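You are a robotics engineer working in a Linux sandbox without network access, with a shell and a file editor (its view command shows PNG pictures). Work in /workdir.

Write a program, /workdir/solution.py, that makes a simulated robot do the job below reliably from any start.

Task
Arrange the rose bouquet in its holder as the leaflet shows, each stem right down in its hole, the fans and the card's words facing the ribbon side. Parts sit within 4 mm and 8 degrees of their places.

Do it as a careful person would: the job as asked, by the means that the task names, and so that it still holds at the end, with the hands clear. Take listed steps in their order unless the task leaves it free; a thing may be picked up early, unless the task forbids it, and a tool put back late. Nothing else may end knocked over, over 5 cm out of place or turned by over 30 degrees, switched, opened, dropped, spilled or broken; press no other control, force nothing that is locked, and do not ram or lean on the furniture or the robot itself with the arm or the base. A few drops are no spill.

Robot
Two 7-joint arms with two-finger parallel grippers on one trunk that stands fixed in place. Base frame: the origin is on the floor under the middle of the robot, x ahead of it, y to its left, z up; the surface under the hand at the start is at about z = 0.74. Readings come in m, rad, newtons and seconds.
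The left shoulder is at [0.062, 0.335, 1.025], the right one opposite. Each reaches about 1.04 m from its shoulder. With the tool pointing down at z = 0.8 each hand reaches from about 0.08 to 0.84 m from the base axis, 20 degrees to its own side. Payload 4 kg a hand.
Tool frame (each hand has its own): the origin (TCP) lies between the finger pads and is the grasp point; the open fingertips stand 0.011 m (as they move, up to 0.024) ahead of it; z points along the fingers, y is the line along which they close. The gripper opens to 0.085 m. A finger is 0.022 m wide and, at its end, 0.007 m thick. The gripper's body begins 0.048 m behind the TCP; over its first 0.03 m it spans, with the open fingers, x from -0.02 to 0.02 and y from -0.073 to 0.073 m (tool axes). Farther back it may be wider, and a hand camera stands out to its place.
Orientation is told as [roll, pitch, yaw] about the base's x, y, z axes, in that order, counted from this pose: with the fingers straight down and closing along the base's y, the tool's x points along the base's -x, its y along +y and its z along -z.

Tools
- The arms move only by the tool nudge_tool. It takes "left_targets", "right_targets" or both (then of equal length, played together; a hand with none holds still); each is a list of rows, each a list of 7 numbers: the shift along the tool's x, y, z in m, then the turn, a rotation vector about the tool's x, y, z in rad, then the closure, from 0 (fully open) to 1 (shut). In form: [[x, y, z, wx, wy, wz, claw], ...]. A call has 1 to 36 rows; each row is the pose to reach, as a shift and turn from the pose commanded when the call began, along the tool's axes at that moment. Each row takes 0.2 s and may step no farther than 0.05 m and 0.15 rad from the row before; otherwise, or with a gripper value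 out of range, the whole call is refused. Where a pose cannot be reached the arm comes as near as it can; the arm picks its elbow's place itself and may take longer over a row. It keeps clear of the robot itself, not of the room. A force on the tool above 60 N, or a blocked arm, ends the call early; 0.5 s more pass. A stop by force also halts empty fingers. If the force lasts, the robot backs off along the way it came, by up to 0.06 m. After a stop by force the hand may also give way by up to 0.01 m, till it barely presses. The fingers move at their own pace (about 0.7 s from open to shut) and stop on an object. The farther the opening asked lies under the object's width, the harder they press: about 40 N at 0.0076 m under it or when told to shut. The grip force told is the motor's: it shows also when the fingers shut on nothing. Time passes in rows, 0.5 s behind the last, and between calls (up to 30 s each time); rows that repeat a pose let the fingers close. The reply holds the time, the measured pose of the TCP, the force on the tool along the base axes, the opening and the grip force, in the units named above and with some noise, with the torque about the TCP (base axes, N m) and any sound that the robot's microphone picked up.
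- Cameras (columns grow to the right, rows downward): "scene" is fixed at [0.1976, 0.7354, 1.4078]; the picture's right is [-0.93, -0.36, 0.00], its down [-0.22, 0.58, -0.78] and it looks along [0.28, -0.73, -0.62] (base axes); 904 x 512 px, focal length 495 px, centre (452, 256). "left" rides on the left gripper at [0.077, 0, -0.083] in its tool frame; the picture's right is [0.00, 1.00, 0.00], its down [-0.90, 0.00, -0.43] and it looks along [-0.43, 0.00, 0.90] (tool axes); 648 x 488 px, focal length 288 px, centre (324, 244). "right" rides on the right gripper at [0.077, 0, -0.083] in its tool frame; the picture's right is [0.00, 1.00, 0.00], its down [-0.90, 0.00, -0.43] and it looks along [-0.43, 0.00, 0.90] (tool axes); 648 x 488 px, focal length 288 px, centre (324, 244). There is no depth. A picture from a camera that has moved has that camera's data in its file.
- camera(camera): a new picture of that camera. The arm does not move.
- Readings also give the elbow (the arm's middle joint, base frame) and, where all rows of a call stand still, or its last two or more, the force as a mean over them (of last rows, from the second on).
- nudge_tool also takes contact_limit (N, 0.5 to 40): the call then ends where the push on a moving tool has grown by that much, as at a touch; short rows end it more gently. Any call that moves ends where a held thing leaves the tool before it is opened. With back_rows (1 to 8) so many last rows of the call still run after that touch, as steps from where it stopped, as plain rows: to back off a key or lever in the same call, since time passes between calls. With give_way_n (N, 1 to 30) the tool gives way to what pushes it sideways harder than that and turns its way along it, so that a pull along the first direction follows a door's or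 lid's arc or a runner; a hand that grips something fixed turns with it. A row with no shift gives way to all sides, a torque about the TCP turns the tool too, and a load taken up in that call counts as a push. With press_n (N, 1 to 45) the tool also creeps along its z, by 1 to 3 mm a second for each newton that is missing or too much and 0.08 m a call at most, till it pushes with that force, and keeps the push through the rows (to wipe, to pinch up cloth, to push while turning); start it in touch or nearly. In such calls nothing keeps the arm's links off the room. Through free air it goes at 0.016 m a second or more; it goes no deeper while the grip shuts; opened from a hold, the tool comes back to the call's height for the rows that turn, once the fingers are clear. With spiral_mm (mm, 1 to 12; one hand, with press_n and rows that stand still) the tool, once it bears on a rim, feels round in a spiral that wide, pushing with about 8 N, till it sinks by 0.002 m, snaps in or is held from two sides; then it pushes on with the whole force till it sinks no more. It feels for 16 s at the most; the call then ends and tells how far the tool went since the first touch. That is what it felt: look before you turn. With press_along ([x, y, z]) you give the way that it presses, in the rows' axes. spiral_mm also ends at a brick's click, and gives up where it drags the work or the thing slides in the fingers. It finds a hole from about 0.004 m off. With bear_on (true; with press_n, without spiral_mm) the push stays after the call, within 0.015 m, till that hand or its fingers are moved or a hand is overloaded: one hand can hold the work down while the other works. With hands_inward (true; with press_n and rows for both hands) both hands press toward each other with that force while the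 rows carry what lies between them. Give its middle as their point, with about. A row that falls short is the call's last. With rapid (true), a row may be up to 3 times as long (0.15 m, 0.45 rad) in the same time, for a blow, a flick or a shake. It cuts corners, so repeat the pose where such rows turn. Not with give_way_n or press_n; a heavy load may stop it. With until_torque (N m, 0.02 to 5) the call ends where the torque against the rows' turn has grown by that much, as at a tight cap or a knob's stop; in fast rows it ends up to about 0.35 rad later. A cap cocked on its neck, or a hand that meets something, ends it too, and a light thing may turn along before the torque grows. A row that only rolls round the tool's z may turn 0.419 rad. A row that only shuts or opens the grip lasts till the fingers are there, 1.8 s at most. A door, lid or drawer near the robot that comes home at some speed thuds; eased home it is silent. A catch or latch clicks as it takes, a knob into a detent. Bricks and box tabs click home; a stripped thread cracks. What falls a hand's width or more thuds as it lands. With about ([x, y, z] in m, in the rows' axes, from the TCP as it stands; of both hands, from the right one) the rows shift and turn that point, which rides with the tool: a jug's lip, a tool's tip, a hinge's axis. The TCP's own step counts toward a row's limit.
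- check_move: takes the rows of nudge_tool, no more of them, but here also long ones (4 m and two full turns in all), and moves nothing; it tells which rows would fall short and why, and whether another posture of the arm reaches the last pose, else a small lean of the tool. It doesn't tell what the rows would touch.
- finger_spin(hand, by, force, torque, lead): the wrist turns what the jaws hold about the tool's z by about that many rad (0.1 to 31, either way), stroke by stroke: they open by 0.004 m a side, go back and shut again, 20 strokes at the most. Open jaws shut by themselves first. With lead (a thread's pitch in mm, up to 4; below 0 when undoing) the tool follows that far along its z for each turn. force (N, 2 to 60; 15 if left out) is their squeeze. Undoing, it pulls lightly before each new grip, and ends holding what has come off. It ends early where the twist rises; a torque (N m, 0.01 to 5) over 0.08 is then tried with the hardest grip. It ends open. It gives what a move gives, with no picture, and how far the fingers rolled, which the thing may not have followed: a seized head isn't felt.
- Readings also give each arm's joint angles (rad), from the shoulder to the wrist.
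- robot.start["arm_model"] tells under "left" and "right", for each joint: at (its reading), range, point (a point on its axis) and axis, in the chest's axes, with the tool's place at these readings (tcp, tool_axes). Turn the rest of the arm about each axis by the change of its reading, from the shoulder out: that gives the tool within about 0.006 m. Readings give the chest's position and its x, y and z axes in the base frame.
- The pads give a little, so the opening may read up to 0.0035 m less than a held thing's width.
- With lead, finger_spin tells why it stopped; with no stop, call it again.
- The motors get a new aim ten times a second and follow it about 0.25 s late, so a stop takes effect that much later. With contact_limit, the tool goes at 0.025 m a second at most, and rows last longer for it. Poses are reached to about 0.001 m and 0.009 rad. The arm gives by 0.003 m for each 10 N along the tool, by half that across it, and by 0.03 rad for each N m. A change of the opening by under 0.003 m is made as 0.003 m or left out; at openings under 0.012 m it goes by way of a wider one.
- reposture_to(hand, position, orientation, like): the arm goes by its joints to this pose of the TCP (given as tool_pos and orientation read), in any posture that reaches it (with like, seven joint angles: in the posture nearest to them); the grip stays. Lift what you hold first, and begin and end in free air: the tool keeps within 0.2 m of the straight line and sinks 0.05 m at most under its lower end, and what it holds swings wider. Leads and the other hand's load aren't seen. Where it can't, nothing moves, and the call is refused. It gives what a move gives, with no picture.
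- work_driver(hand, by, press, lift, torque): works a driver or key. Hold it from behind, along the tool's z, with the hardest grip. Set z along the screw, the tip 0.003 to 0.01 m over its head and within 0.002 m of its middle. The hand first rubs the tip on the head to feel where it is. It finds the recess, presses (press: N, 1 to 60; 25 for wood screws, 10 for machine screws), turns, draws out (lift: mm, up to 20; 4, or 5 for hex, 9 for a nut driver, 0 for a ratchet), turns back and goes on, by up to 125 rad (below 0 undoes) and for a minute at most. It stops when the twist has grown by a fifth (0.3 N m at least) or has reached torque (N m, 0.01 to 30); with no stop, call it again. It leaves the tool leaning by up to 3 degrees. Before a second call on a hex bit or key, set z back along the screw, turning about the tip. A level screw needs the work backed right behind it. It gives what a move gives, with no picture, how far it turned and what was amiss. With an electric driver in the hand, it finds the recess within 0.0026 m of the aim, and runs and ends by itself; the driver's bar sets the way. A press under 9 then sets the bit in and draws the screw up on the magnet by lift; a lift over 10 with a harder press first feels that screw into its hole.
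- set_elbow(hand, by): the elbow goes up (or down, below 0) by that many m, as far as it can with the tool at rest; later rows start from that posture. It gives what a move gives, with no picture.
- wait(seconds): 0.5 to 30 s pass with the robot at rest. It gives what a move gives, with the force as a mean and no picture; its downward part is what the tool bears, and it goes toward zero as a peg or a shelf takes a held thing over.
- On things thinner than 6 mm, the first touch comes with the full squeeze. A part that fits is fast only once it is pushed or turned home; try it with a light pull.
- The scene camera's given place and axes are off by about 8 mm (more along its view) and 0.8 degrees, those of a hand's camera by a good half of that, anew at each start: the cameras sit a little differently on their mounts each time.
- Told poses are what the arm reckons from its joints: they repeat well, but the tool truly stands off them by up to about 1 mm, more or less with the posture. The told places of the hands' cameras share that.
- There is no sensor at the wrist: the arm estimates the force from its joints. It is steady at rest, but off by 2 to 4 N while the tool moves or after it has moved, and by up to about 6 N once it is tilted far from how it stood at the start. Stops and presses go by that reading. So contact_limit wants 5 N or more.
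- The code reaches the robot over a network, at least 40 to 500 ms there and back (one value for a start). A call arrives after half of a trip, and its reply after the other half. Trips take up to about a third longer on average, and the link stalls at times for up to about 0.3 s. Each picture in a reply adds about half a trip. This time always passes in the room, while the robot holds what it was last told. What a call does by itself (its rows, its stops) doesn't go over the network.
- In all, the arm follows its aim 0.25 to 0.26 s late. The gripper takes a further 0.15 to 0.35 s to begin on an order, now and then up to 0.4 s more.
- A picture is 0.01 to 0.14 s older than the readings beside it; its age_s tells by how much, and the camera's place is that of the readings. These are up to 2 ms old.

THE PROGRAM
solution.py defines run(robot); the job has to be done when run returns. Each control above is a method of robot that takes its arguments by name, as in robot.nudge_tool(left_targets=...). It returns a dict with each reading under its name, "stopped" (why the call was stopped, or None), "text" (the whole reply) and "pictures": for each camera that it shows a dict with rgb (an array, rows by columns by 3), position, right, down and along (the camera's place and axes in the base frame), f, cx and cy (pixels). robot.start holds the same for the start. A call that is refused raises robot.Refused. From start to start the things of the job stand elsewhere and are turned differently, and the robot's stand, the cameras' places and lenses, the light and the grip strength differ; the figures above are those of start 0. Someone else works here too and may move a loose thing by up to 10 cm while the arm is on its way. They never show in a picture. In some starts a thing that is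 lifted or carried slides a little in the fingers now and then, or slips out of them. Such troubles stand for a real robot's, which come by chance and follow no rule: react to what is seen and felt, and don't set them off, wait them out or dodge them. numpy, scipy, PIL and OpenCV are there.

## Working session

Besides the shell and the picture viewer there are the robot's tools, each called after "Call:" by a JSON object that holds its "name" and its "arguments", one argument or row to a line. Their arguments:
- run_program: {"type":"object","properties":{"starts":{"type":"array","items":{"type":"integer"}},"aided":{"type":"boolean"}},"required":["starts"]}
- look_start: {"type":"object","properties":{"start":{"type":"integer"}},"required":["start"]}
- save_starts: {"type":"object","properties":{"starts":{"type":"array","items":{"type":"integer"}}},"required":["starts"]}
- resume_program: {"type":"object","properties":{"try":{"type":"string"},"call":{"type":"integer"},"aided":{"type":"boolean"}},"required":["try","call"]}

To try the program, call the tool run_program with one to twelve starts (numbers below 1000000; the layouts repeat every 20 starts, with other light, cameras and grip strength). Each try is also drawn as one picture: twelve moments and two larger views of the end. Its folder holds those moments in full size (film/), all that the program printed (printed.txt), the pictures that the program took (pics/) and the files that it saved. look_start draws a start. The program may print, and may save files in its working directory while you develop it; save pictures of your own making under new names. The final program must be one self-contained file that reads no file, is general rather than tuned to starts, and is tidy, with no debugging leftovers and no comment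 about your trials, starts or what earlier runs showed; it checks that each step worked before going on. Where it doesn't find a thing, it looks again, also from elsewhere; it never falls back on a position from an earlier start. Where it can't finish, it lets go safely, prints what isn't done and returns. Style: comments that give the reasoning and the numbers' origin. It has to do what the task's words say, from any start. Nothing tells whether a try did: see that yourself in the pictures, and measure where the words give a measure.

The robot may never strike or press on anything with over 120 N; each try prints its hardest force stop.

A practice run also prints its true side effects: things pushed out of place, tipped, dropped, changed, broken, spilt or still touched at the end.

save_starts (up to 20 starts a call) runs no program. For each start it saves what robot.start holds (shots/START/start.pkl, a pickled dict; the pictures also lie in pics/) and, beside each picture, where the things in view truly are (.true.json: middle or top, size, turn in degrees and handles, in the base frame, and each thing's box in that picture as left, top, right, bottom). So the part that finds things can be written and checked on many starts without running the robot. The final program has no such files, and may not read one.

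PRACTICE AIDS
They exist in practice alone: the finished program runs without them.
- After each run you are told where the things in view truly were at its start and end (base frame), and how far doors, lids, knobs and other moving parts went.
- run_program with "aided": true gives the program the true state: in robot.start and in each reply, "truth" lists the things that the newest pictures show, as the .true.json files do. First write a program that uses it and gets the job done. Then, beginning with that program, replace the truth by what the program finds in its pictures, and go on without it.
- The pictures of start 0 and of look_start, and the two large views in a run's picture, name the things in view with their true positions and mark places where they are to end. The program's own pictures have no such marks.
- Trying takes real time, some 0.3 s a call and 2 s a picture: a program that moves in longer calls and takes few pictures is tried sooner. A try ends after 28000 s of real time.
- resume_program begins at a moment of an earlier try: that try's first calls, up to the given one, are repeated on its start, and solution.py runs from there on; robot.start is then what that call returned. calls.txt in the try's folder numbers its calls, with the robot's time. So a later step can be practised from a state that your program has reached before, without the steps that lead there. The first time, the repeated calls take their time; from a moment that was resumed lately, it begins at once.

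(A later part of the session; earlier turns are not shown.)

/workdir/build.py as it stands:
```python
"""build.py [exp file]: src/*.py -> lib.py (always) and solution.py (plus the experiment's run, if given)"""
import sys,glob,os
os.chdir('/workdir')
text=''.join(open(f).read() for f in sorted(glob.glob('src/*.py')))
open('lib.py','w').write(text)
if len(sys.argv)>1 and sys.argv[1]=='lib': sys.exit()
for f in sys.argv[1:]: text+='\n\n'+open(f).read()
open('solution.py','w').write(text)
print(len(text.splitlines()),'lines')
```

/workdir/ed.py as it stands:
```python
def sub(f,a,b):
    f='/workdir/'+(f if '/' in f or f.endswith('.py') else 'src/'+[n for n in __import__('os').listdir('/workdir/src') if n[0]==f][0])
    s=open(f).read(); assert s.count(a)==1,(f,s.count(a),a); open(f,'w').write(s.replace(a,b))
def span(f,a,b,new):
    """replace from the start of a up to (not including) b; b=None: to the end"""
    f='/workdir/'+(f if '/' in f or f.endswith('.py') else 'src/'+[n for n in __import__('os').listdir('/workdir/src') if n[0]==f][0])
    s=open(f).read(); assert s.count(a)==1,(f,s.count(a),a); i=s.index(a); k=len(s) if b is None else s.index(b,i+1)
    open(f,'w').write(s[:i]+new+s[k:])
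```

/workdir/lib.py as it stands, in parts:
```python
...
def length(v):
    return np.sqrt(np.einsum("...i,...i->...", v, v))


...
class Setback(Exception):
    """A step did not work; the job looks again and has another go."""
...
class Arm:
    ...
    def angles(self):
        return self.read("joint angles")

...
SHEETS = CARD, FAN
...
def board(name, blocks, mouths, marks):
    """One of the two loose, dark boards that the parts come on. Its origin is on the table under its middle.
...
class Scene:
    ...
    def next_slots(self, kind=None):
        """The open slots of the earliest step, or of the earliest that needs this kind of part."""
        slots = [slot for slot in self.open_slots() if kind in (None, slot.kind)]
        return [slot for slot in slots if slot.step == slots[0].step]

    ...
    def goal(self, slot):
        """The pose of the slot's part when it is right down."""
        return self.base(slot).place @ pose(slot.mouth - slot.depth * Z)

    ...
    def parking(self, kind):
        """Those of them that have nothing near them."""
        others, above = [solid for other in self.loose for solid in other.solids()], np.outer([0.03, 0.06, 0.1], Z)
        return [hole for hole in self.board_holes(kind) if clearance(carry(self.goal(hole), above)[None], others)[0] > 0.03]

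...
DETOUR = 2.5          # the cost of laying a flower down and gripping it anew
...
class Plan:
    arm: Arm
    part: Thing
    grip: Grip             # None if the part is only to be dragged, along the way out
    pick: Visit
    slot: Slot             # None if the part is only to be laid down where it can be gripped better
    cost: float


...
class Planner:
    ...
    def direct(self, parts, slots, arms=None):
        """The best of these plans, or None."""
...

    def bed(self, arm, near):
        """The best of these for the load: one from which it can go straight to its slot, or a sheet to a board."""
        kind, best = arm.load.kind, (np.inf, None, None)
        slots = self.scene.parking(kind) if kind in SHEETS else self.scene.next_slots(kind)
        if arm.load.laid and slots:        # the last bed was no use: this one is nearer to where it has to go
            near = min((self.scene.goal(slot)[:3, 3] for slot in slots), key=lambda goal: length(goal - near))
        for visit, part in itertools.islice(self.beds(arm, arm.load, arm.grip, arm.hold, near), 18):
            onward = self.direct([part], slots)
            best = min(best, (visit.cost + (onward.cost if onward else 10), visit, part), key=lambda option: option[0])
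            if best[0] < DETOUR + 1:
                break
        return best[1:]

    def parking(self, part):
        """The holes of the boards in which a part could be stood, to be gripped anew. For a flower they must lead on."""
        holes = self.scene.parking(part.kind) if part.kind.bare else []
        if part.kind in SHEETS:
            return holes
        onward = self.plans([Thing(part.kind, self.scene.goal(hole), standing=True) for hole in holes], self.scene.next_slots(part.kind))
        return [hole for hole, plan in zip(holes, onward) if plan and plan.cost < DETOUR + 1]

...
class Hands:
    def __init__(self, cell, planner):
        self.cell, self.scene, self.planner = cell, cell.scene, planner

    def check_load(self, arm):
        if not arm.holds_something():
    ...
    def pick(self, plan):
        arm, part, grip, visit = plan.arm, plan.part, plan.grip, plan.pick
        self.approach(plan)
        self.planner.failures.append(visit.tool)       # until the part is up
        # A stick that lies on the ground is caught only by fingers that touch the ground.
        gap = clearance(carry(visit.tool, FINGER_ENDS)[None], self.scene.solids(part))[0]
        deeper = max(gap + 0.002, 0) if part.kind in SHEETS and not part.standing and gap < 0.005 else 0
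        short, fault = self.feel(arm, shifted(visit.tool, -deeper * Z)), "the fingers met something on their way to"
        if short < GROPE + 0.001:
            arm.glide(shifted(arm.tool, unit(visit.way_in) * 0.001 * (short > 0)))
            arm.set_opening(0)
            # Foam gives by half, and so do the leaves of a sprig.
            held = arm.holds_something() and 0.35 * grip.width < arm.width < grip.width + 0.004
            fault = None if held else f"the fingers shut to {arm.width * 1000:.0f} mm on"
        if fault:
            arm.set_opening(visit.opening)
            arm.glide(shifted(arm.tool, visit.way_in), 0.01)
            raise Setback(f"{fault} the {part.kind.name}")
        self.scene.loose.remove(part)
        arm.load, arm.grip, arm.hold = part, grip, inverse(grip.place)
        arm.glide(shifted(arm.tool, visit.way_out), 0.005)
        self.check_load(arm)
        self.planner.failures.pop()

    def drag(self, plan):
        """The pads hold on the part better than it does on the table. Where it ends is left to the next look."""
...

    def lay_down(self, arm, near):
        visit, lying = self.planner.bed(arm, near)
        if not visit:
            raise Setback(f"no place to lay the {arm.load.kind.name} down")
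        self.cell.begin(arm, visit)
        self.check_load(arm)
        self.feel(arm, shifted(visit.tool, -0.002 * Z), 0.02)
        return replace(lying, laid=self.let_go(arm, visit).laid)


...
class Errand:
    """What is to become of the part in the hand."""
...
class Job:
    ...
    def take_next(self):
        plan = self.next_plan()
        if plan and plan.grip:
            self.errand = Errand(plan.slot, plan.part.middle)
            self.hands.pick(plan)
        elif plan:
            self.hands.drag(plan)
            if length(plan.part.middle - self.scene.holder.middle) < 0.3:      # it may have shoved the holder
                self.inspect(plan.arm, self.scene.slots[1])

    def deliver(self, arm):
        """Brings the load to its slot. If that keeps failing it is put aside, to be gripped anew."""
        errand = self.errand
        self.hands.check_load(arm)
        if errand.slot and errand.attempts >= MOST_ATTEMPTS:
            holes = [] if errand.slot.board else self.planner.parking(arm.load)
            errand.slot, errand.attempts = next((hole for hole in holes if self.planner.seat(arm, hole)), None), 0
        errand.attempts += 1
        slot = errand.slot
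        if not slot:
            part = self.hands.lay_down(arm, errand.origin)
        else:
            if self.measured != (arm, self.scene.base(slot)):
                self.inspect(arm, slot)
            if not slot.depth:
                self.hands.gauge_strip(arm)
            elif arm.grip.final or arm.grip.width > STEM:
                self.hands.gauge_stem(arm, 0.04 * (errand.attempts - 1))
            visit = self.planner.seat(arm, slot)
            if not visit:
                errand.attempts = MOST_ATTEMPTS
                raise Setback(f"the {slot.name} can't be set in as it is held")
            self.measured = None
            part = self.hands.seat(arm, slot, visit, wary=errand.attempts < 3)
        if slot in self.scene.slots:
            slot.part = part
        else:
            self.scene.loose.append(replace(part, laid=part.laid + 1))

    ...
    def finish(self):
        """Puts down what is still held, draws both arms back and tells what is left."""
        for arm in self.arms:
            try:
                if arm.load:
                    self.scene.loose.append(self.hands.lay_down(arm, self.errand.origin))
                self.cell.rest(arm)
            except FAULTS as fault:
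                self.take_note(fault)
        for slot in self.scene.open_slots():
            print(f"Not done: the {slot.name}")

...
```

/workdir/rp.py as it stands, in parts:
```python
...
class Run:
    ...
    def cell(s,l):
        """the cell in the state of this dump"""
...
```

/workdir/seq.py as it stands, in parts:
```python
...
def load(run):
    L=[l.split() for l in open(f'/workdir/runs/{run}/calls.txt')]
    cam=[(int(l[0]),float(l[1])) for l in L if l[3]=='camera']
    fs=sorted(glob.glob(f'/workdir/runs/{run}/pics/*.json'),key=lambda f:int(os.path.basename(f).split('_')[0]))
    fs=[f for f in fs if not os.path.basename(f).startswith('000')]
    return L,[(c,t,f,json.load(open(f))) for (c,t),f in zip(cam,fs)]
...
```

View /workdir/runs/048_start208/film.png

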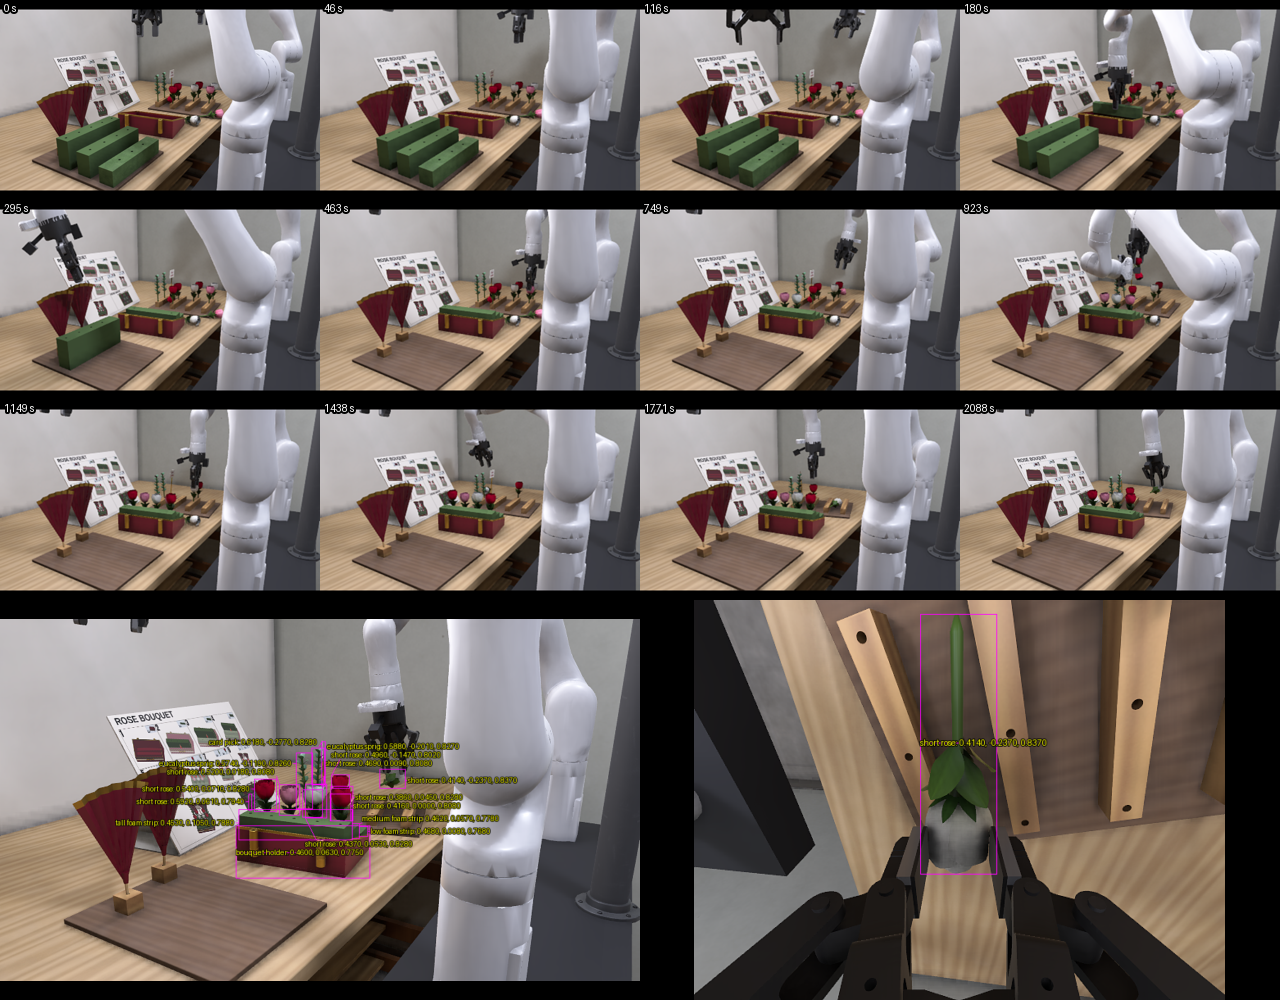

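```bash
cd /workdir; cat seq.py nh.py mo.py; ls runs/048_start208; tail -40 runs/048_start208/calls.txt | cut -c1-200; sed -n 100,215p src/h_plan.py
```

```text
"""seq.py RUN [from to]: pictures of a run without hooks: call, time, side, where it looks"""
import sys,glob,json,os,numpy as np
def load(run):
    L=[l.split() for l in open(f'/workdir/runs/{run}/calls.txt')]
    cam=[(int(l[0]),float(l[1])) for l in L if l[3]=='camera']
    fs=sorted(glob.glob(f'/workdir/runs/{run}/pics/*.json'),key=lambda f:int(os.path.basename(f).split('_')[0]))
    fs=[f for f in fs if not os.path.basename(f).startswith('000')]
    return L,[(c,t,f,json.load(open(f))) for (c,t),f in zip(cam,fs)]
if __name__=='__main__':
    L,P=load(sys.argv[1]); a,b=map(int,sys.argv[2:4]) if len(sys.argv)>2 else (0,9999)
    last=None
    for c,t,f,j in P:
        if not a<=c<=b: continue
        p=np.array(j['position']); d=np.array(j['along'])*np.cos(.25)+np.array(j['down'])*-np.sin(-.25)
        aim=p+d*(0.8-p[2])/min(d[2],-0.2)
        print(c,t,os.path.basename(f)[:-5],p.round(2),aim[:2].round(2))
"""nh.py: views of a run without hooks"""
from rp import *
import seq,pickle
class Bare:
    def __init__(s,name):
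        s.k=int(name.split('start')[1]); s.L,s.P=seq.load(name); s.c=Cell(FakeRobot(s.k)); s.by={p[0]:p for p in s.P}
        for arm in (s.c.right,s.c.left):
            vs=[s.view(p[0]) for p in [p for p in s.P if arm.side in p[2]][:10]]
            calibrate(arm,vs); balance(arm,vs)
    def view(s,call):
        c,t,f,j=s.by[call]; arm=s.c.right if 'right' in f.split('/')[-1] else s.c.left
        v=View(dict(j,rgb=cv2.imread(f[:-4]+'png')[...,::-1].copy()),arm,[]); v.call=call
        tool=v.told@inverse(pose(CAMERA_PLACE,frame([-0.43,0,0.90],[0,1,0])))
        v.robot_parts=[x.at(tool) for x in finger_solids(0.05)+HAND_SOLIDS[:1]]
        return v
    def views(s,a,b): return [s.view(p[0]) for p in s.P if a<=p[0]<=b]
"""mo.py RUN ncols scale calls... -> tmp/a.png (runs without hooks)"""
import sys,seq,cv2,numpy as np
L,P=seq.load(sys.argv[1]); n,s=int(sys.argv[2]),float(sys.argv[3]); by={p[0]:p[2][:-4]+'png' for p in P}
ims=[]
for c in map(int,sys.argv[4:]):
    im=cv2.resize(cv2.imread(by[c]),None,fx=s,fy=s,interpolation=cv2.INTER_AREA); cv2.putText(im,str(c),(3,14),0,0.5,(0,255,255)); ims.append(im)
ims+=[ims[0]*0]*(-len(ims)%n)
cv2.imwrite('/workdir/tmp/a.png',np.vstack([np.hstack(ims[i:i+n]) for i in range(0,len(ims),n)]))
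calls.txt
film
film.png
pics
printed.txt
solution.py
1043 1973.2 s check_move
1044 1976.7 s nudge_tool
1045 1979.0 s reposture_to
1046 1979.1 s check_move
1047 1980.4 s nudge_tool
1048 1980.6 s camera
1049 1981.6 s check_move
1050 1984.2 s nudge_tool
1051 1984.4 s camera
1052 1984.7 s check_move
1053 1988.0 s nudge_tool
1054 1988.2 s camera
1055 1988.5 s check_move
1056 1991.8 s nudge_tool
1057 1991.9 s camera
1058 1992.3 s check_move
1059 1995.3 s nudge_tool
1060 1997.5 s reposture_to
1061 1997.7 s check_move
1062 1998.7 s nudge_tool
1063 1998.8 s camera
1064 2030.2 s nudge_tool
1065 2030.4 s check_move
1066 2031.4 s nudge_tool
1067 2031.7 s check_move
1068 2036.5 s nudge_tool
1069 2036.7 s check_move
1070 2039.0 s nudge_tool
1071 2041.2 s reposture_to
1072 2041.4 s check_move
1073 2043.1 s nudge_tool
1074 2044.1 s nudge_tool
1075 2044.3 s camera
1076 2047.8 s nudge_tool
1077 2050.4 s nudge_tool
1078 2051.4 s nudge_tool
1079 2053.4 s nudge_tool
1080 2057.2 s nudge_tool
1081 2087.4 s check_move
1082 2088.4 s nudge_tool
    shifts = 0.07 * unit([Z + lean * heading(azimuth) for lean in (0, 0.5, 1) for azimuth in np.arange(8) * np.pi / 4])
    shifts = np.vstack([shifts, np.outer([-0.1, 0.1], unit(part.axis * [1, 1, 0])) + 0.015 * Z])
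    skin = np.vstack([solid.skin(0.006) for solid in part.solids()])
    points = skin + shifts[:, None, None] * np.linspace(0.15, 1, 12)[:, None, None]
    firm = [solid.grown(0.004) for solid in firm if solid.distance(skin).min() > -0.004 and solid.skin(1)[:, 2].max() > BOARD + 0.03]
    onward = points[:, -1:] + np.outer(np.linspace(0, 0.1, 12), Z)[:, None]
    costs = (100 * (0.003 - clearance(points, yielding, 0.003)).mean(1) + 4 * length(shifts[:, :2])
             - 500 * (clearance(points, firm, 0) + clearance(onward, firm, 0)).mean(1))
    return shifts[np.argmin(costs)], costs.min()


class Planner:
    def __init__(self, cell):
        self.cell, self.scene = cell, cell.scene
        self.failures = []     # tool poses at which a pick came to nothing
        self.drag_goals = []   # where lying parts were to be dragged to
        self.slack = 0.0       # by how much the hand may nudge other parts aside; the other margins shrink with it

    def obstacles(self, part=None):
        """The solids round a part: the firm ones, and those that yield, since they lie loose or have play in their holes."""
        others = [other for other in self.scene.parts() if other is not part and other.kind not in STRIPS]
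        return self.scene.solids(part, *others), [solid.grown(-self.slack) for other in others for solid in other.solids()]

    def regret(self, tools):
        """A cost for tool poses that are like one that has failed."""
        return sum(ramp(np.einsum("...ij,ij->...", tools[..., :3, 1:3], failure[:3, 1:3]) / 2, 0.85, 1)
                   * (length(tools[..., :3, 3] - failure[:3, 3]) < 0.015) for failure in self.failures)

    def picks(self, arm, part, grips):
        firm, yielding = self.obstacles(part)
        lift, brush = way_up(part, firm, yielding)
        if not part.standing and part.kind not in STRIPS:
            # The fingers may go down until they feel what the part lies on, which may not be known.
            firm = [solid.at(pose(-GROPE * Z)) if solid.skin(1)[:, 2].max() < BOARD + 0.001 else solid for solid in firm]
            lowest = min(solid.skin(0.01)[:, 2].min() for solid in part.solids())
            firm.append(Solid.rod(0.03, [*part.middle[:2], TABLE - 0.01], [*part.middle[:2], lowest - GROPE]))
            firm = [solid.grown(-self.slack / 3) if solid.skin(1)[:, 2].max() > BOARD else solid for solid in firm]
        solids = firm + yielding
        tools = part.place @ spun(np.array(part.kind.turns)) @ np.array([grip.place for grip in grips])[:, None]
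        openings = [grip.opening - 0.4 * self.slack for grip in grips]
        return best_visits(arm, grips, tools, None, lift, openings, solids, brush + self.regret(tools))

    def seats(self, arm, slot, grips, holds, hover):
        """Visits to a slot, for the part held in these ways."""
        goal, solids = self.scene.goal(slot), sum(self.obstacles(), [])
        turns = np.arange(12) * np.pi / 6 if slot.board else np.array(slot.kind.turns)
        tools = goal @ spun(turns) @ inverse(np.array(holds))[:, None]
        surcharge = 0.0
        if slot.depth:        # a stem that is held low down is let go before it is home
            fingers = carry(tools, FINGER_ENDS)[..., 2].min(-1)
            early = np.maximum(goal[2, 3] + slot.depth + 0.004 - fingers, 0)
            tools, surcharge = shifted(tools, early[..., None] * Z), np.where(early < slot.depth - ENTERED, 0, np.inf)
        lowest = goal[2, 3] - (0 if slot.depth else slot.kind.size)
        tops = [part.place[2, 3] + part.kind.size - 10 * self.slack for part in self.scene.parts()
                if part.kind in ROSES and part.standing and length(part.middle - goal[:3, 3]) < 0.2]
        rise = max(tops + [TABLE + 0.075, lowest + slot.depth]) + hover - self.slack - lowest
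        return best_visits(arm, grips, tools, rise * Z, None, [grip.release for grip in grips], solids, surcharge)

    def prospects(self, arm, slot, grips=None):
        """The same for these grips, or all that may be taken, with some reach to spare: no part sits just as planned."""
        grips = grips or [grip for grip in slot.kind.grips if grip.final or slot.board]
        return self.seats(arm, slot, grips, [inverse(grip.place) for grip in grips], HOVER + 0.01)

    def seat(self, arm, slot):
        """The visit to a slot with the load as it is held, or None."""
        for self.slack in SLACKS:
            visit = self.seats(arm, slot, [arm.grip], [arm.hold], HOVER).get(arm.grip)
            if visit:
                break
        self.slack = 0.0
        return visit

    def nearer_first(self, point, arms=None):
        return sorted(arms or (self.cell.left, self.cell.right), key=lambda arm: length(arm.shoulder - point))

    def plans(self, parts, slots, arms=None):
        """For each of the parts the best way to take it straight to one of the slots, or None."""
        seats = {}
        for part in parts:
            options = []
            for arm in self.nearer_first(part.middle, arms) if slots else ():
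                picks = self.picks(arm, part, [grip for grip in part.kind.grips if grip.final or slots[0].board])
                for slot in [slot for slot in slots if picks and slot.kind is part.kind]:
                    if (arm, slot) not in seats:
                        seats[arm, slot] = self.prospects(arm, slot, list(picks) if len(parts) == 1 else None)
                    # A row is best filled from its middle, so that one side is always free.
                    options += [Plan(arm, part, grip, picks[grip], slot, grip.cost + picks[grip].cost + seat.cost + 5 * abs(slot.mouth[0]))
                                for grip, seat in seats[arm, slot].items() if grip in picks]
                if options and cheapest(options).cost < EASY:
                    break
            yield cheapest(options)

    def direct(self, parts, slots, arms=None):
        """The best of these plans, or None."""
        best = None
        for plan in self.plans(parts, slots, arms):
            best = cheapest([best, plan])
            if best and best.cost < EASY:
                break
        return best

    def beds(self, arm, part, grip, hold, near):
        """Visits that put a part down on the open table, each with the pose that it then lies in."""
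        kind, table, holder = part.kind, self.scene.table, self.scene.holder
        spots = carry(table.place, lattice(np.arange(0.11, 0.6, 0.03), np.arange(0.16, 1.4, 0.03), 0))
        things = self.scene.solids(table) + table.solids()[1:] + [Solid.rod(0.17, *carry(holder.place, np.outer([0, 0.1], Z)))]
        rooms = clearance(spots[:, None] + 0.06 * Z, things, 0.15)
        costs = (1 + 2 * part.laid) * length(spots - near) + 2 * np.abs(length((spots - arm.shoulder)[:, :2]) - 0.5) - 8 * rooms
        solids, skins = self.scene.solids(), [solid.skin(0.02) for solid in kind.solids]
        for _ in range(12):
            spot = spots[np.argmin(costs)]
            costs[length(spots - spot) < 0.08] = np.inf
            place = pose(spot) @ spun(np.arctan2(*(arm.shoulder - spot)[1::-1]))
            releases, rests = (place @ np.array([getattr(bed, name) for bed in kind.beds]) for name in ("release", "rest"))
            gaps = skin_gaps(skins, rests, things, 0.04)
            surcharge = [bed.cost for bed in kind.beds] + np.where(gaps > 0.01, 2 * ramp(gaps, 0.04, 0.01), np.inf)
```

```bash
cd /workdir && python3 seq.py 048_start208 760 1082 | awk '{printf "%s %s %s %s%s | ", $1,$2,$3,$(NF-1),$NF} NR%4==0{print ""}'; grep -n "class Bed" -A12 src/d_things.py; grep -n "beds\|def .*grips\|Grip(" src/d_things.py; cat src/g_cell.py | sed -n 1,116p
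```

```text
765 1327.3 824_right 0.73-0.36] | 769 1362.1 829_right 0.47-0.08] | 772 1365.6 832_right 0.32-0.11] | 778 1373.2 838_right 0.4-0.33] | 
782 1379.9 842_right -0.3] | 785 1383.0 845_right 0.33-0.33] | 791 1390.6 851_right 0.23-0.12] | 794 1396.7 854_right 0.81-0.41] | 
799 1401.7 859_right 0.73-0.36] | 806 1410.2 866_right 0.57-0.45] | 809 1413.9 869_right 0.66-0.65] | 816 1446.4 877_right 0.69-0.44] | 
830 1475.9 891_left 0.82-0.31] | 832 1479.2 893_left 0.82-0.31] | 834 1482.5 895_left 0.82-0.31] | 836 1485.8 897_left 0.82-0.31] | 
846 1505.9 907_right [0.640.26] | 858 1536.7 920_right [0.310.12] | 861 1541.2 923_right -0.1] | 867 1547.7 929_right [0.640.07] | 
874 1556.9 936_right 0.5-0.34] | 877 1560.1 939_right 0.37-0.47] | 883 1567.7 945_right 0.2-0.01] | 886 1602.2 949_right 0.48-0.35] | 
889 1606.8 952_right 0.42-0.12] | 895 1613.3 958_right 0.58-0.11] | 901 1619.3 964_right 0.47-0.15] | 904 1622.7 967_right 0.3-0.07] | 
910 1630.4 973_right 0.33-0.56] | 915 1665.1 978_right 0.38-0.32] | 935 1698.7 999_left -0.5] | 937 1702.0 1001_left -0.5] | 
939 1705.3 1003_left -0.5] | 941 1708.5 1005_left -0.5] | 947 1721.8 1011_right 0.4-0.25] | 961 1776.3 1026_right 0.39-0.06] | 
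964 1780.8 1029_right 0.48-0.28] | 970 1787.6 1035_right 0.61-0.19] | 973 1791.0 1038_right 0.58-0.37] | 976 1794.4 1041_right 0.44-0.49] | 
979 1798.9 1044_right 0.32-0.01] | 984 1832.5 1049_right 0.44-0.24] | 1001 1863.4 1066_left 0.98-0.52] | 1003 1866.7 1069_left 0.98-0.52] | 
1005 1870.2 1071_left 0.98-0.52] | 1007 1873.5 1073_left 0.98-0.52] | 1013 1886.1 1079_right 0.34-0.19] | 1024 1940.8 1090_right 0.45-0.42] | 
1027 1944.5 1093_right 0.24-0.29] | 1033 1951.4 1099_right 0.37-0.07] | 1036 1954.7 1102_right 0.57-0.16] | 1039 1969.3 1106_right -0.2] | 
1042 1972.8 1109_right 0.46-0.18] | 1048 1980.6 1115_right 0.48-0.42] | 1051 1984.4 1118_right -0.4] | 1054 1988.2 1121_right 0.26-0.36] | 
1057 1991.9 1124_right -0.1] | 1063 1998.8 1130_right 0.56-0.14] | 1075 2044.3 1142_right 0.42-0.32] | 81:class Bed:
82-    """A way to put a part down on a spot of the table whose x points at the shoulder."""
83-    release: np.ndarray    # its pose when the fingers open
84-    rest: np.ndarray       # and when it has settled
85-    cost: float
86-
87-
88-@dataclass(eq=False)
89-class Mark:
90-    """Points of a thing that have a colour; with a weight below zero, points that don't have it."""
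91-    colour: str
92-    weight: float
93-    points: np.ndarray
46:def grips(height, width, slants, reaches, final, flips=(0,), cost=0.0):
53:        found.append(Grip(place, width, cost + 0.4 * rank + final * abs(slant) / 50, final))
57:def stick_grips(height, slants):
69:def sheet_grips(heights, asides, width):
109:    beds: list = ()
144:def flower_beds(size, thickness, lying):
165:                beds=flower_beds(0.108, 0.041, 80),
180:                  beds=flower_beds(0.158, 0.030, 92),
201:            {"white", "gold", "pink", "crimson"}, 0.14 * Z, size=0.160, bare=0.12, beds=SHEET_BEDS,
219:           {"crimson", "gold", "red", "pink"}, 0.13 * Z, size=0.195, bare=0.045, sure=0.6, beds=SHEET_BEDS,
249:                beds=[Bed(place, place, cost) for place, cost in upright + on_end])


# ----------------------------------------------------------------------------------------------
# Moving about and looking
# ----------------------------------------------------------------------------------------------

# A target is put 11 degrees beside the tool's z: in the middle of what the fingers leave free.
SIGHT = np.array([-np.sin(11 * DEG), 0, np.cos(11 * DEG)])


class Cell:
    """Both arms, and how they get about among the things on the table."""

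    def __init__(self, robot):
        self.robot, self.scene = robot, Scene()
        readings = dict(robot.start)
        self.left, self.right = Arm(robot, "left", readings), Arm(robot, "right", readings)

    def other(self, arm):
        return self.right if arm is self.left else self.left

    def resting_posture(self, arm):
        """Drawn back and swung to the arm's own side, high over the table."""
        swing = np.sign(arm.shoulder[1] * arm.joint_axes[0, 2]) * 0.35
        return np.r_[swing, HIGH_POSTURE, np.clip(arm.angles[6], -2, 2)]

    def unfold(self):
        """Brings both arms from whatever posture they start in to the elbow-up one."""
        for arm in (self.right, self.left):
            arm.glide(shifted(arm.tool, Z * max(0, 1.12 - arm.tool[2, 3])))
            arm.reposture(self.resting_posture(arm))

    def reach(self, arm, goal, make_way=True):
        """Takes the arm to a posture, if there is a way; the other arm makes way if it has to."""
        other = self.other(arm)
        way = None
        if arm.room(goal[None], other.solids())[0] > 0.03 or not make_way:
            way = arm.route(goal, self.scene.solids() + other.solids())
        if way is None and make_way and self.rest(other):
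            way = arm.route(goal, self.scene.solids() + other.solids())
        if way is not None:
            arm.follow(way, self.scene.solids())
        return way is not None

    def travel(self, arm, goal, make_way=True):
        if not self.reach(arm, goal, make_way):
            arm.glide(shifted(arm.tool, Z * np.clip(1.1 - arm.tool[2, 3], 0, 0.04)), 0.005, contact_limit=TOUCH)
            raise Setback(f"no clear way for the {arm.side} arm")

    def rest(self, arm):
        posture = self.resting_posture(arm)
        return np.abs(posture - arm.angles).max() < 0.3 or self.reach(arm, posture, make_way=False)

    def begin(self, arm, visit):
        """Takes the arm to where a visit begins. Visits are planned with the other arm out of the way."""
        self.rest(self.other(arm))
        self.travel(arm, visit.posture)

    def snap(self, arm):
        picture = self.robot.camera(camera=arm.side)["pictures"][arm.side]
        own = [solid.at(arm.tool) for solid in finger_solids(arm.width) + HAND_SOLIDS[:1]]
        own += arm.load.solids(arm.tool @ arm.hold) if arm.load else []
        return View(picture, arm, own + self.other(arm).solids())

    def viewpoint(self, arm, target, azimuth, slope, distance, solids):
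        """A posture that looks at the target from about this side, slope and distance, or None.

        The picture is best upright, with the fingers beyond the target; where the arm can't do
        that, it is rolled, and then the viewpoint is shifted.
        """
        shifts = itertools.product((0, 0.2, -0.2, 0.4), (1, 0.85, 1.2, 1.4), (0, 0.3, -0.3), np.arange(-3, 5) * np.pi / 4)
        costs, tools = [], []
        for steeper, farther, aside, roll in shifts:
            outward = heading(azimuth + aside, min(slope + steeper, 1.55))
            axes = frame(-outward, -Z) @ turn(roll * Z) @ frame(SIGHT, X).T
            tools.append(pose(target + outward * distance * farther - axes @ CAMERA_PLACE, axes))
            costs.append(4 * abs(steeper) + 3 * abs(farther - 1) + 2 * abs(aside) + 0.35 * abs(roll))
        for batch in np.array_split(np.argsort(costs), 12):
            postures, reached = arm.solve(np.array(tools)[batch])
            if reached.any():
                postures, cost = postures[reached], np.array(costs)[batch][reached]
                cost += 0.15 * np.abs(postures - arm.angles).max(1) + 100 * (arm.room(postures, solids) < 0.025)
                if cost.min() < 100:
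                    return postures[np.argmin(cost)]
        return None

    def round_about(self, arm, target, slope, distance, count):
        """Sights from all sides of the target, turned so that the least is in their way."""
        solids = [solid for solid in self.scene.solids() if solid.distance(target) > 0.01]
        facing = np.arctan2(*(arm.shoulder - target)[1::-1])
        rings = [facing + (share + np.arange(count)) * 2 * np.pi / count for share in (0, 0.5, 0.25, 0.75)]
        azimuths = min(rings, key=lambda ring: sum(any(solid.hides(target + distance * heading(azimuth, slope), target)
                                                       for solid in solids) for azimuth in ring))
        return [(target, azimuth, slope, distance) for azimuth in azimuths]

    def look(self, arm, sights):
        """Pictures from these (target, azimuth, slope, distance), in the order that winds the wrist least.
        If the arm can't get two of them, the other one helps."""
        views = []
        for looker in (arm, self.other(arm)):
            postures = [self.viewpoint(looker, *sight, self.scene.solids()) for sight in sights]
            postures = sorted((p for p in postures if p is not None), key=lambda p: p[6])
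            if postures and abs(postures[-1][6] - looker.angles[6]) < abs(postures[0][6] - looker.angles[6]):
                postures.reverse()
            views += [self.snap(looker) for posture in postures if self.reach(looker, posture)]
            if len(views) > 1:
                return views
        raise Setback("neither camera can get a look")


def overview(middle, phase=0.0):
    """Sights that cover half the table. The slanting ones tell heights; the steep ones see between
    the things, and they aim apart, without which the camera's mount could not be told from them."""
    ring = [(middle, phase + n * np.pi / 3, 57 * DEG, 0.42) for n in range(6)]
    offsets = [[0.08, 0.13, 0], [-0.08, -0.13, 0], [0.1, -0.1, 0], [-0.1, 0.1, 0]]
    return ring + [(middle + offset, phase + azimuth * DEG, 80 * DEG, 0.38) for offset, azimuth in zip(offsets, (90, 270, 180, 0))]
```

```bash
cd /workdir && python3 mo.py 048_start208 5 0.42 769 772 782 806 816 846 858 861 867 877 886 889 901 915 947 961 964 970 984 1013 1024 1033 1042 1063 1075; sed -n 1,263p src/f_scene.py | grep -n "def " ; sed -n 140,166p src/d_things.py
```

```text
16:    def __init__(self):
22:    def parts(self):
25:    def open_slots(self):
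28:    def next_slots(self, kind=None):
33:    def open_holes(self):
36:    def solids(self, *without):
42:    def firm_solids(self):
46:    def base(self, slot):
49:    def missing(self):
54:    def goal(self, slot):
58:    def heads(self, without=None):
61:    def find_furniture(self, views):
80:    def survey(self, views):
88:    def put(self, base, place):
96:    def looks(self, base):
106:    def moved(self, survey, base):
120:    def follow(self, survey, base):
127:    def board_holes(self, kind=None):
132:    def parking(self, kind):
137:    def measure_holes(self, survey):
161:    def fills(self, part, slot):
168:    def check_slot(self, survey, slot, seen):
186:    def still_there(self, part, view):
191:    def take_stock(self, survey, wanted, kinds=None):
222:    def seek(self, survey, missing, foam_holes):
226:        def take(part, faint=False):
ALL_ROUND = tuple(np.arange(24) * 15 * DEG)
STEM = 0.0047


def flower_beds(size, thickness, lying):
    """For a flower that lies with its axis so many degrees off the upright. The wrist comes at it best
    if its head points 70 degrees beside the shoulder. Where the hand is in the way, one end is set
    down and the other falls."""
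    def on_table(tilt):
        axes = turn(tilt * DEG * Y)
        lowest = min(-STEM / 2, 0.8 * size * axes[2, 2] - thickness / 2 * axes[0, 2], size * axes[2, 2] - thickness / 3)
        return pose([-size / 2, 0, -lowest], axes)

    return [Bed(spun(aside * DEG) @ on_table(lying + off), spun(aside * DEG) @ on_table(lying), abs(abs(aside) - 70) / 60 + abs(off) / 15)
            for aside in both_ways(20, 45, 70, 95) for off in (0, -20, -45, 20)]


def rose(colour):
    head = np.vstack([sleeve(radius, s, s, 1, 9) @ turn(100 * s * Z) for s, radius in
                      ((0.080, 0.011), (0.086, 0.0155), (0.093, 0.0175), (0.100, 0.018), (0.106, 0.0145), (0.094, 0.007))])
    return Kind(f"{colour} rose",
                [Solid.rod(0.0025, 0, 0.047), Solid.rod(0.015, 0.047, 0.076), Solid.rod(0.0205, 0.076, 0.108)],
                [Mark(colour, 1, head), Mark("green", 1, sleeve(0, 0.003, 0.05, 3)), Mark("green", 0.5, sleeve(0.006, 0.054, 0.070, 2)),
                 Mark("green", 0.3, sleeve(0, 0.002, 0.009, 1, 3)), Mark("green", -0.3, sleeve(0, -0.010, -0.003, 1, 3))],
                {colour, "crimson", "green", "sage"}, 0.094 * Z, turns=ALL_ROUND, size=0.108, bare=0.045,
                beds=flower_beds(0.108, 0.041, 80),
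                grips=grips(0.094, 0.041, both_ways(0, 15, 30, 40, 50, 60), (0.014, 0.009, 0.004), True)
```

View /workdir/tmp/a.png

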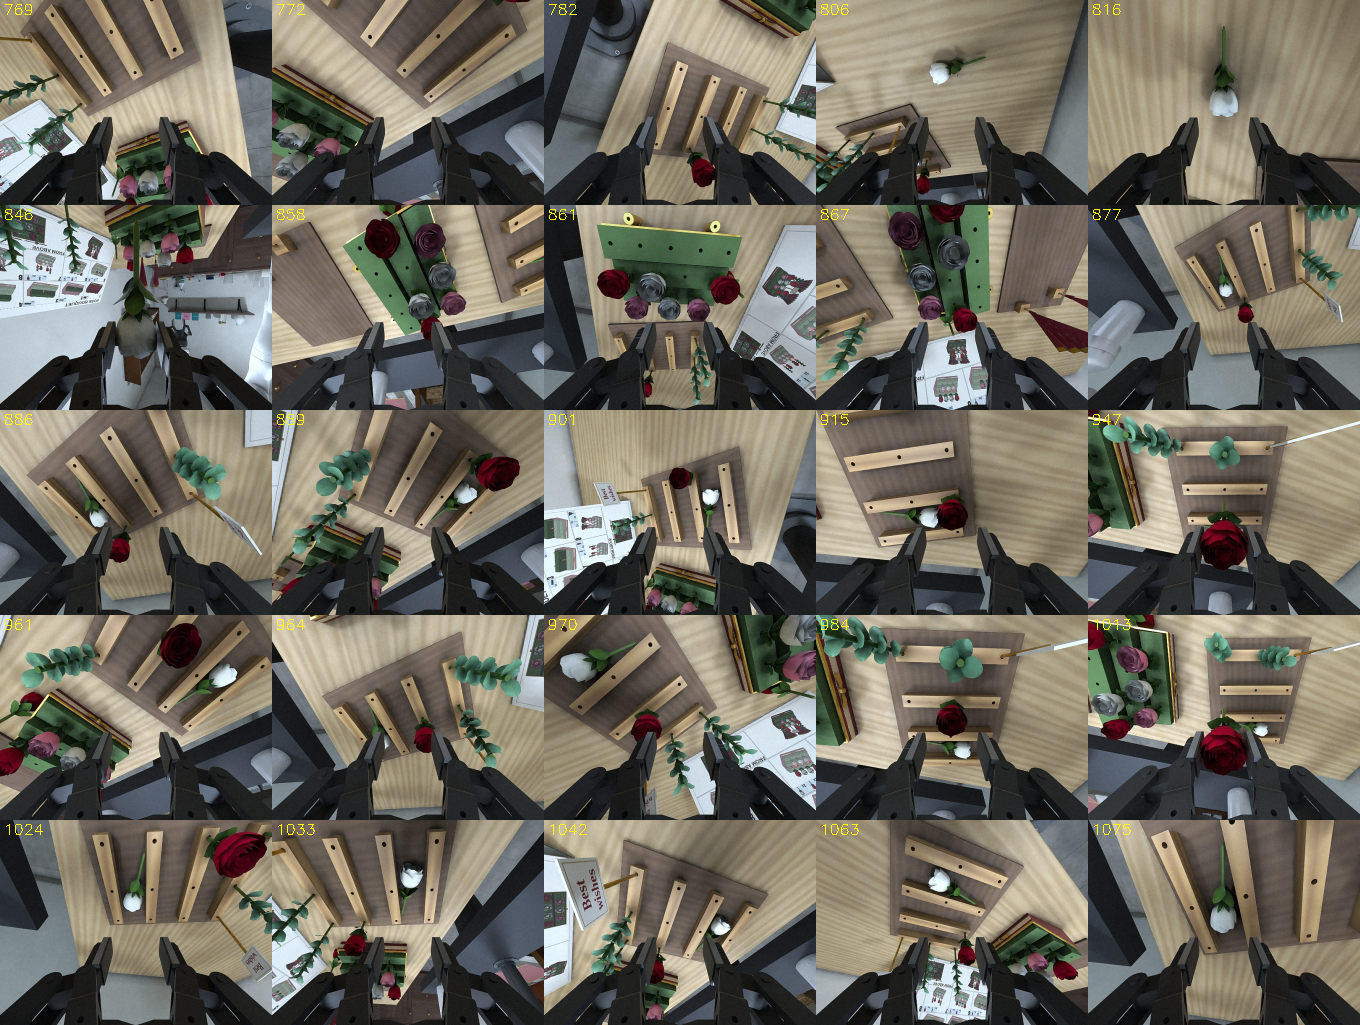

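```bash
cd /workdir && cat > tmp/fix.py <<'EOF'
import sys; sys.path.insert(0,'/workdir')
from ed import *
span('h','    def bed(self, arm, near):','    def parking(self, part):','''    def bed(self, arm):
        """The best of these for the load: one from which it can go straight to its slot, or a sheet to a board."""
        kind, best, centres = arm.load.kind, (np.inf, None, None), [arm.load.middle]
        slots = self.scene.parking(kind) if kind in SHEETS else self.scene.next_slots(kind)
        if arm.load.laid and slots:        # the last bed was no use: this one is nearer to where it has to go, if it can be
            centres.insert(0, min((self.scene.goal(slot)[:3, 3] for slot in slots), key=lambda goal: length(goal - arm.load.middle)))
        beds = (bed for near in centres for bed in self.beds(arm, arm.load, arm.grip, arm.hold, near))
        for visit, part in itertools.islice(beds, 18):
            onward = self.direct([part], slots)
            best = min(best, (visit.cost + (onward.cost if onward else 10), visit, part), key=lambda option: option[0])
            if best[0] < DETOUR + 1:
                break
        return best[1:]

''')
sub('i','''        self.cell, self.scene, self.planner = cell, cell.scene, planner
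''','''        self.cell, self.scene, self.planner = cell, cell.scene, planner
        self.way_back = None       # the last pick, reversed
''')
sub('i','''        self.planner.failures.pop()
''','''        self.planner.failures.pop()
        self.way_back = replace(visit, way_in=visit.way_out, way_out=visit.way_in, posture=arm.angles.copy())
''')
sub('i','''    def lay_down(self, arm, near):
        visit, lying = self.planner.bed(arm, near)
        if not visit:
            raise Setback(f"no place to lay the {arm.load.kind.name} down")
''','''    def lay_down(self, arm):
        """Puts the load on the open table or, if that has no place for it, back where it was picked."""
        visit, lying = self.planner.bed(arm)
        if not visit:
            visit, lying = self.way_back, replace(arm.load, score=0)
            self.planner.failures.append(visit.tool)
''')
sub('j','''    slot: Slot
    origin: np.ndarray
''','''    slot: Slot
''')
sub('j','Errand(plan.slot, plan.part.middle)','Errand(plan.slot)')
sub('j','part = self.hands.lay_down(arm, errand.origin)','part = self.hands.lay_down(arm)')
sub('j','self.hands.lay_down(arm, self.errand.origin)','self.hands.lay_down(arm)')
EOF
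python3 tmp/fix.py; grep -n "origin\b" src/*.py | head; grep -n "\.load\b" src/[a-g]*.py; grep -n "load.place\|\.place = \|\.place, .* = " src/*.py; python3 build.py; python3 seq.py 048_start208 400 770 | awk '{printf "%s %s %s%s | ", $1,substr($3,length($3)),$(NF-1),$NF} NR%8==0{print ""}'
```

```text
src/d_things.py:138:# Whatever has a stem has its origin at the stem's tip and its z along the stem. The card and the
src/d_things.py:226:    """A foam strip: its origin is in the middle of its top, its x along it.
src/d_things.py:255:# The holder's origin is on the table under its middle; the ribbon is on its -y side. Its sides
src/d_things.py:282:    """One of the two loose, dark boards that the parts come on. Its origin is on the table under its middle.
src/d_things.py:301:# The leaflet's origin is in the middle of its lower edge; it leans back along its x by 30 degrees.
src/d_things.py:313:# The table's origin is its near right corner. Walls stand behind it and on its right; from a hand's
src/c_arm.py:76:        self.load = None                   # the thing in the fingers
src/c_arm.py:163:        load = [solid.skin(0.01) for solid in self.load.solids(self.hold)] if self.load else []
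src/c_arm.py:234:        return parts + (self.load.solids(tool @ self.hold) if self.load else [])
src/g_cell.py:62:        own += arm.load.solids(arm.tool @ arm.hold) if arm.load else []
src/a_base.py:105:        self.place, self.half, self.is_round = place, np.asarray(half, float), is_round
src/f_scene.py:93:                part.place = place @ inverse(base.place) @ part.place
src/f_scene.py:94:        base.place = place
src/f_scene.py:181:        part.place = fit.place
src/f_scene.py:206:                    part.place, part.score = fit.place, fit.score
src/f_scene.py:217:                part.place = part.place @ spun(np.pi)
src/i_hands.py:73:        plan.part.place, plan.part.laid = shifted(plan.part.place, visit.way_out), plan.part.laid + 1
2645 lines
403 t -0.2] | 408 t 0.26-0.19] | 425 t [0.280.07] | 428 t 0.47-0.12] | 434 t [0.580.03] | 437 t 0.57-0.68] | 443 t 0.36-0.59] | 450 t 0.46-0.41] | 
458 t 0.66-0.47] | 463 t 0.47-0.54] | 481 t 0.55-0.84] | 483 t 0.56-0.84] | 485 t 0.56-0.84] | 487 t 0.56-0.84] | 494 t -0.] | 505 t [0.520.23] | 
508 t [0.340.13] | 514 t -0.1] | 520 t 0.56-0.41] | 523 t 0.41-0.52] | 529 t 0.33-0.03] | 534 t -0.3] | 547 t 0.98-0.52] | 549 t 0.98-0.52] | 
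551 t 0.98-0.52] | 553 t 0.98-0.52] | 561 t 0.41-0.04] | 572 t 0.47-0.12] | 575 t [0.240.09] | 578 t [0.410.22] | 584 t 0.47-0.02] | 587 t [0.290.01] | 
590 t 0.45-0.46] | 596 t 0.71-0.39] | 599 t 0.36-0.28] | 602 t -0.3] | 608 t 0.67-0.09] | 615 t 0.42-0.21] | 626 t 0.34-0.71] | 628 t 0.34-0.71] | 
630 t 0.34-0.71] | 632 t 0.34-0.71] | 637 t 0.37-0.13] | 648 t 0.1] | 651 t 0.49-0.11] | 657 t [0.610.06] | 660 t -0.3] | 663 t 0.33-0.53] | 
666 t 0.24-0.05] | 671 t 0.34-0.28] | 682 t 0.34-0.73] | 684 t 0.34-0.73] | 686 t 0.34-0.73] | 688 t 0.34-0.73] | 693 t [0.280.12] | 704 t [0.440.09] | 
707 t [0.240.07] | 710 t 0.23-0.17] | 713 t 0.47-0.18] | 718 t 0.31-0.05] | 735 t [0.490.23] | 738 t [0.310.12] | 744 t 0.52-0.11] | 750 t -0.6] | 
754 t 0.66-0.64] | 757 t 0.6-0.46] | 765 t 0.73-0.36] | 769 t 0.47-0.08] | 
```

```bash
cd /workdir && python3 mo.py 048_start208 5 0.42 403 408 425 434 505 514 529 534 561 572 584 587 608 615 637 648 657 666 693 704 710 718 735 738 744; cat runs/048_start208/calls.txt | sed -n 718,736p | tr '\n' ';'
```

```text
718 1243.6 s camera;719 1247.0 s nudge_tool;720 1249.2 s nudge_tool;721 1250.3 s nudge_tool;722 1252.5 s nudge_tool;723 1256.3 s nudge_tool;724 1264.3 s check_move;725 1268.8 s nudge_tool;726 1271.2 s nudge_tool;727 1274.5 s nudge_tool;728 1276.1 s nudge_tool;729 1279.1 s nudge_tool;730 1280.9 s check_move;731 1283.9 s nudge_tool;732 1286.0 s reposture_to;733 1286.2 s check_move;734 1288.4 s nudge_tool;735 1288.6 s camera;736 1288.9 s check_move;
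```

View /workdir/tmp/a.png

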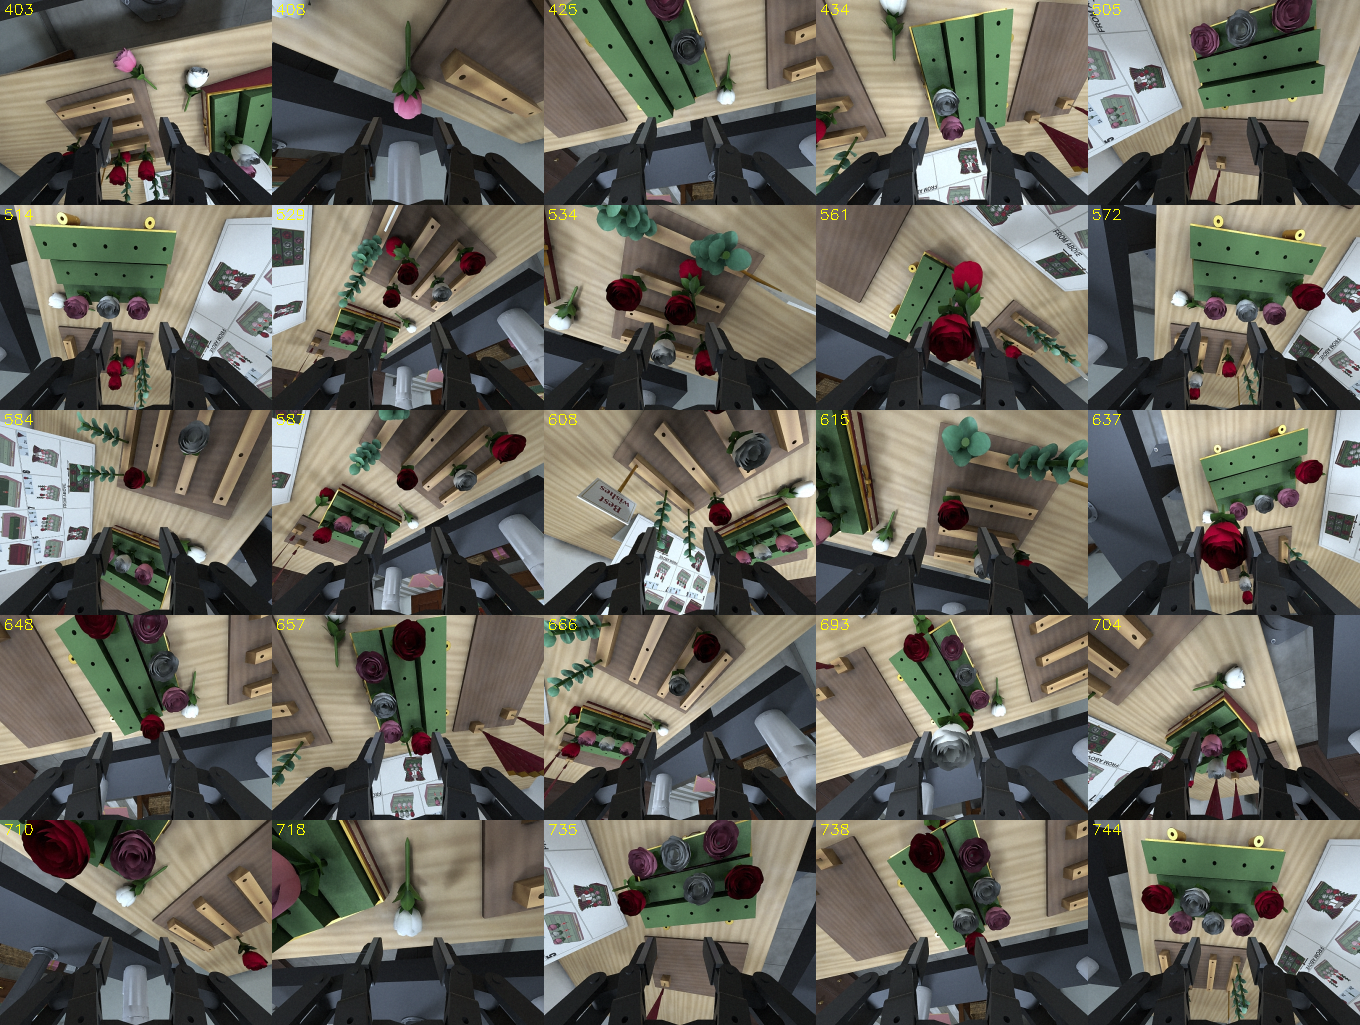

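```bash
cd /workdir && python3 ends.py 048_start206 048_start207 048_start209 048_start210 048_start211; cp tmp/a.png tmp/b.png; cat runs/048_start211/printed.txt | head -20; grep -n -i "stop" runs/048_start211/calls.txt | head; grep -n "def angles" -A3 src/c_arm.py; grep -n "self.angles" src/c_arm.py | head -3; python3 -m pyflakes solution.py 2>&1 | head
```

```text
Setback: the eucalyptus sprig is no longer where it was seen
Setback: the part in the rack did not go down
Setback: the right arm was stopped on its way: stopped in row 5 (right hand): the force on the tool passed its limit at 68 N (the readings are from after the stop); the commanded pose is now the measured one
Setback: the part in the rack can't be set in as it is held
91:    def angles(self):
92-        return self.read("joint angles")
93-
94-    @property
200:        way_out, way_in = self.escape(self.angles, solids), self.escape(goal, solids)[::-1]
230:        tool, points = self.tool, self.forward(self.angles)[1][0]
279:        own = [self.angles]
python3.13: No module named pyflakes
```

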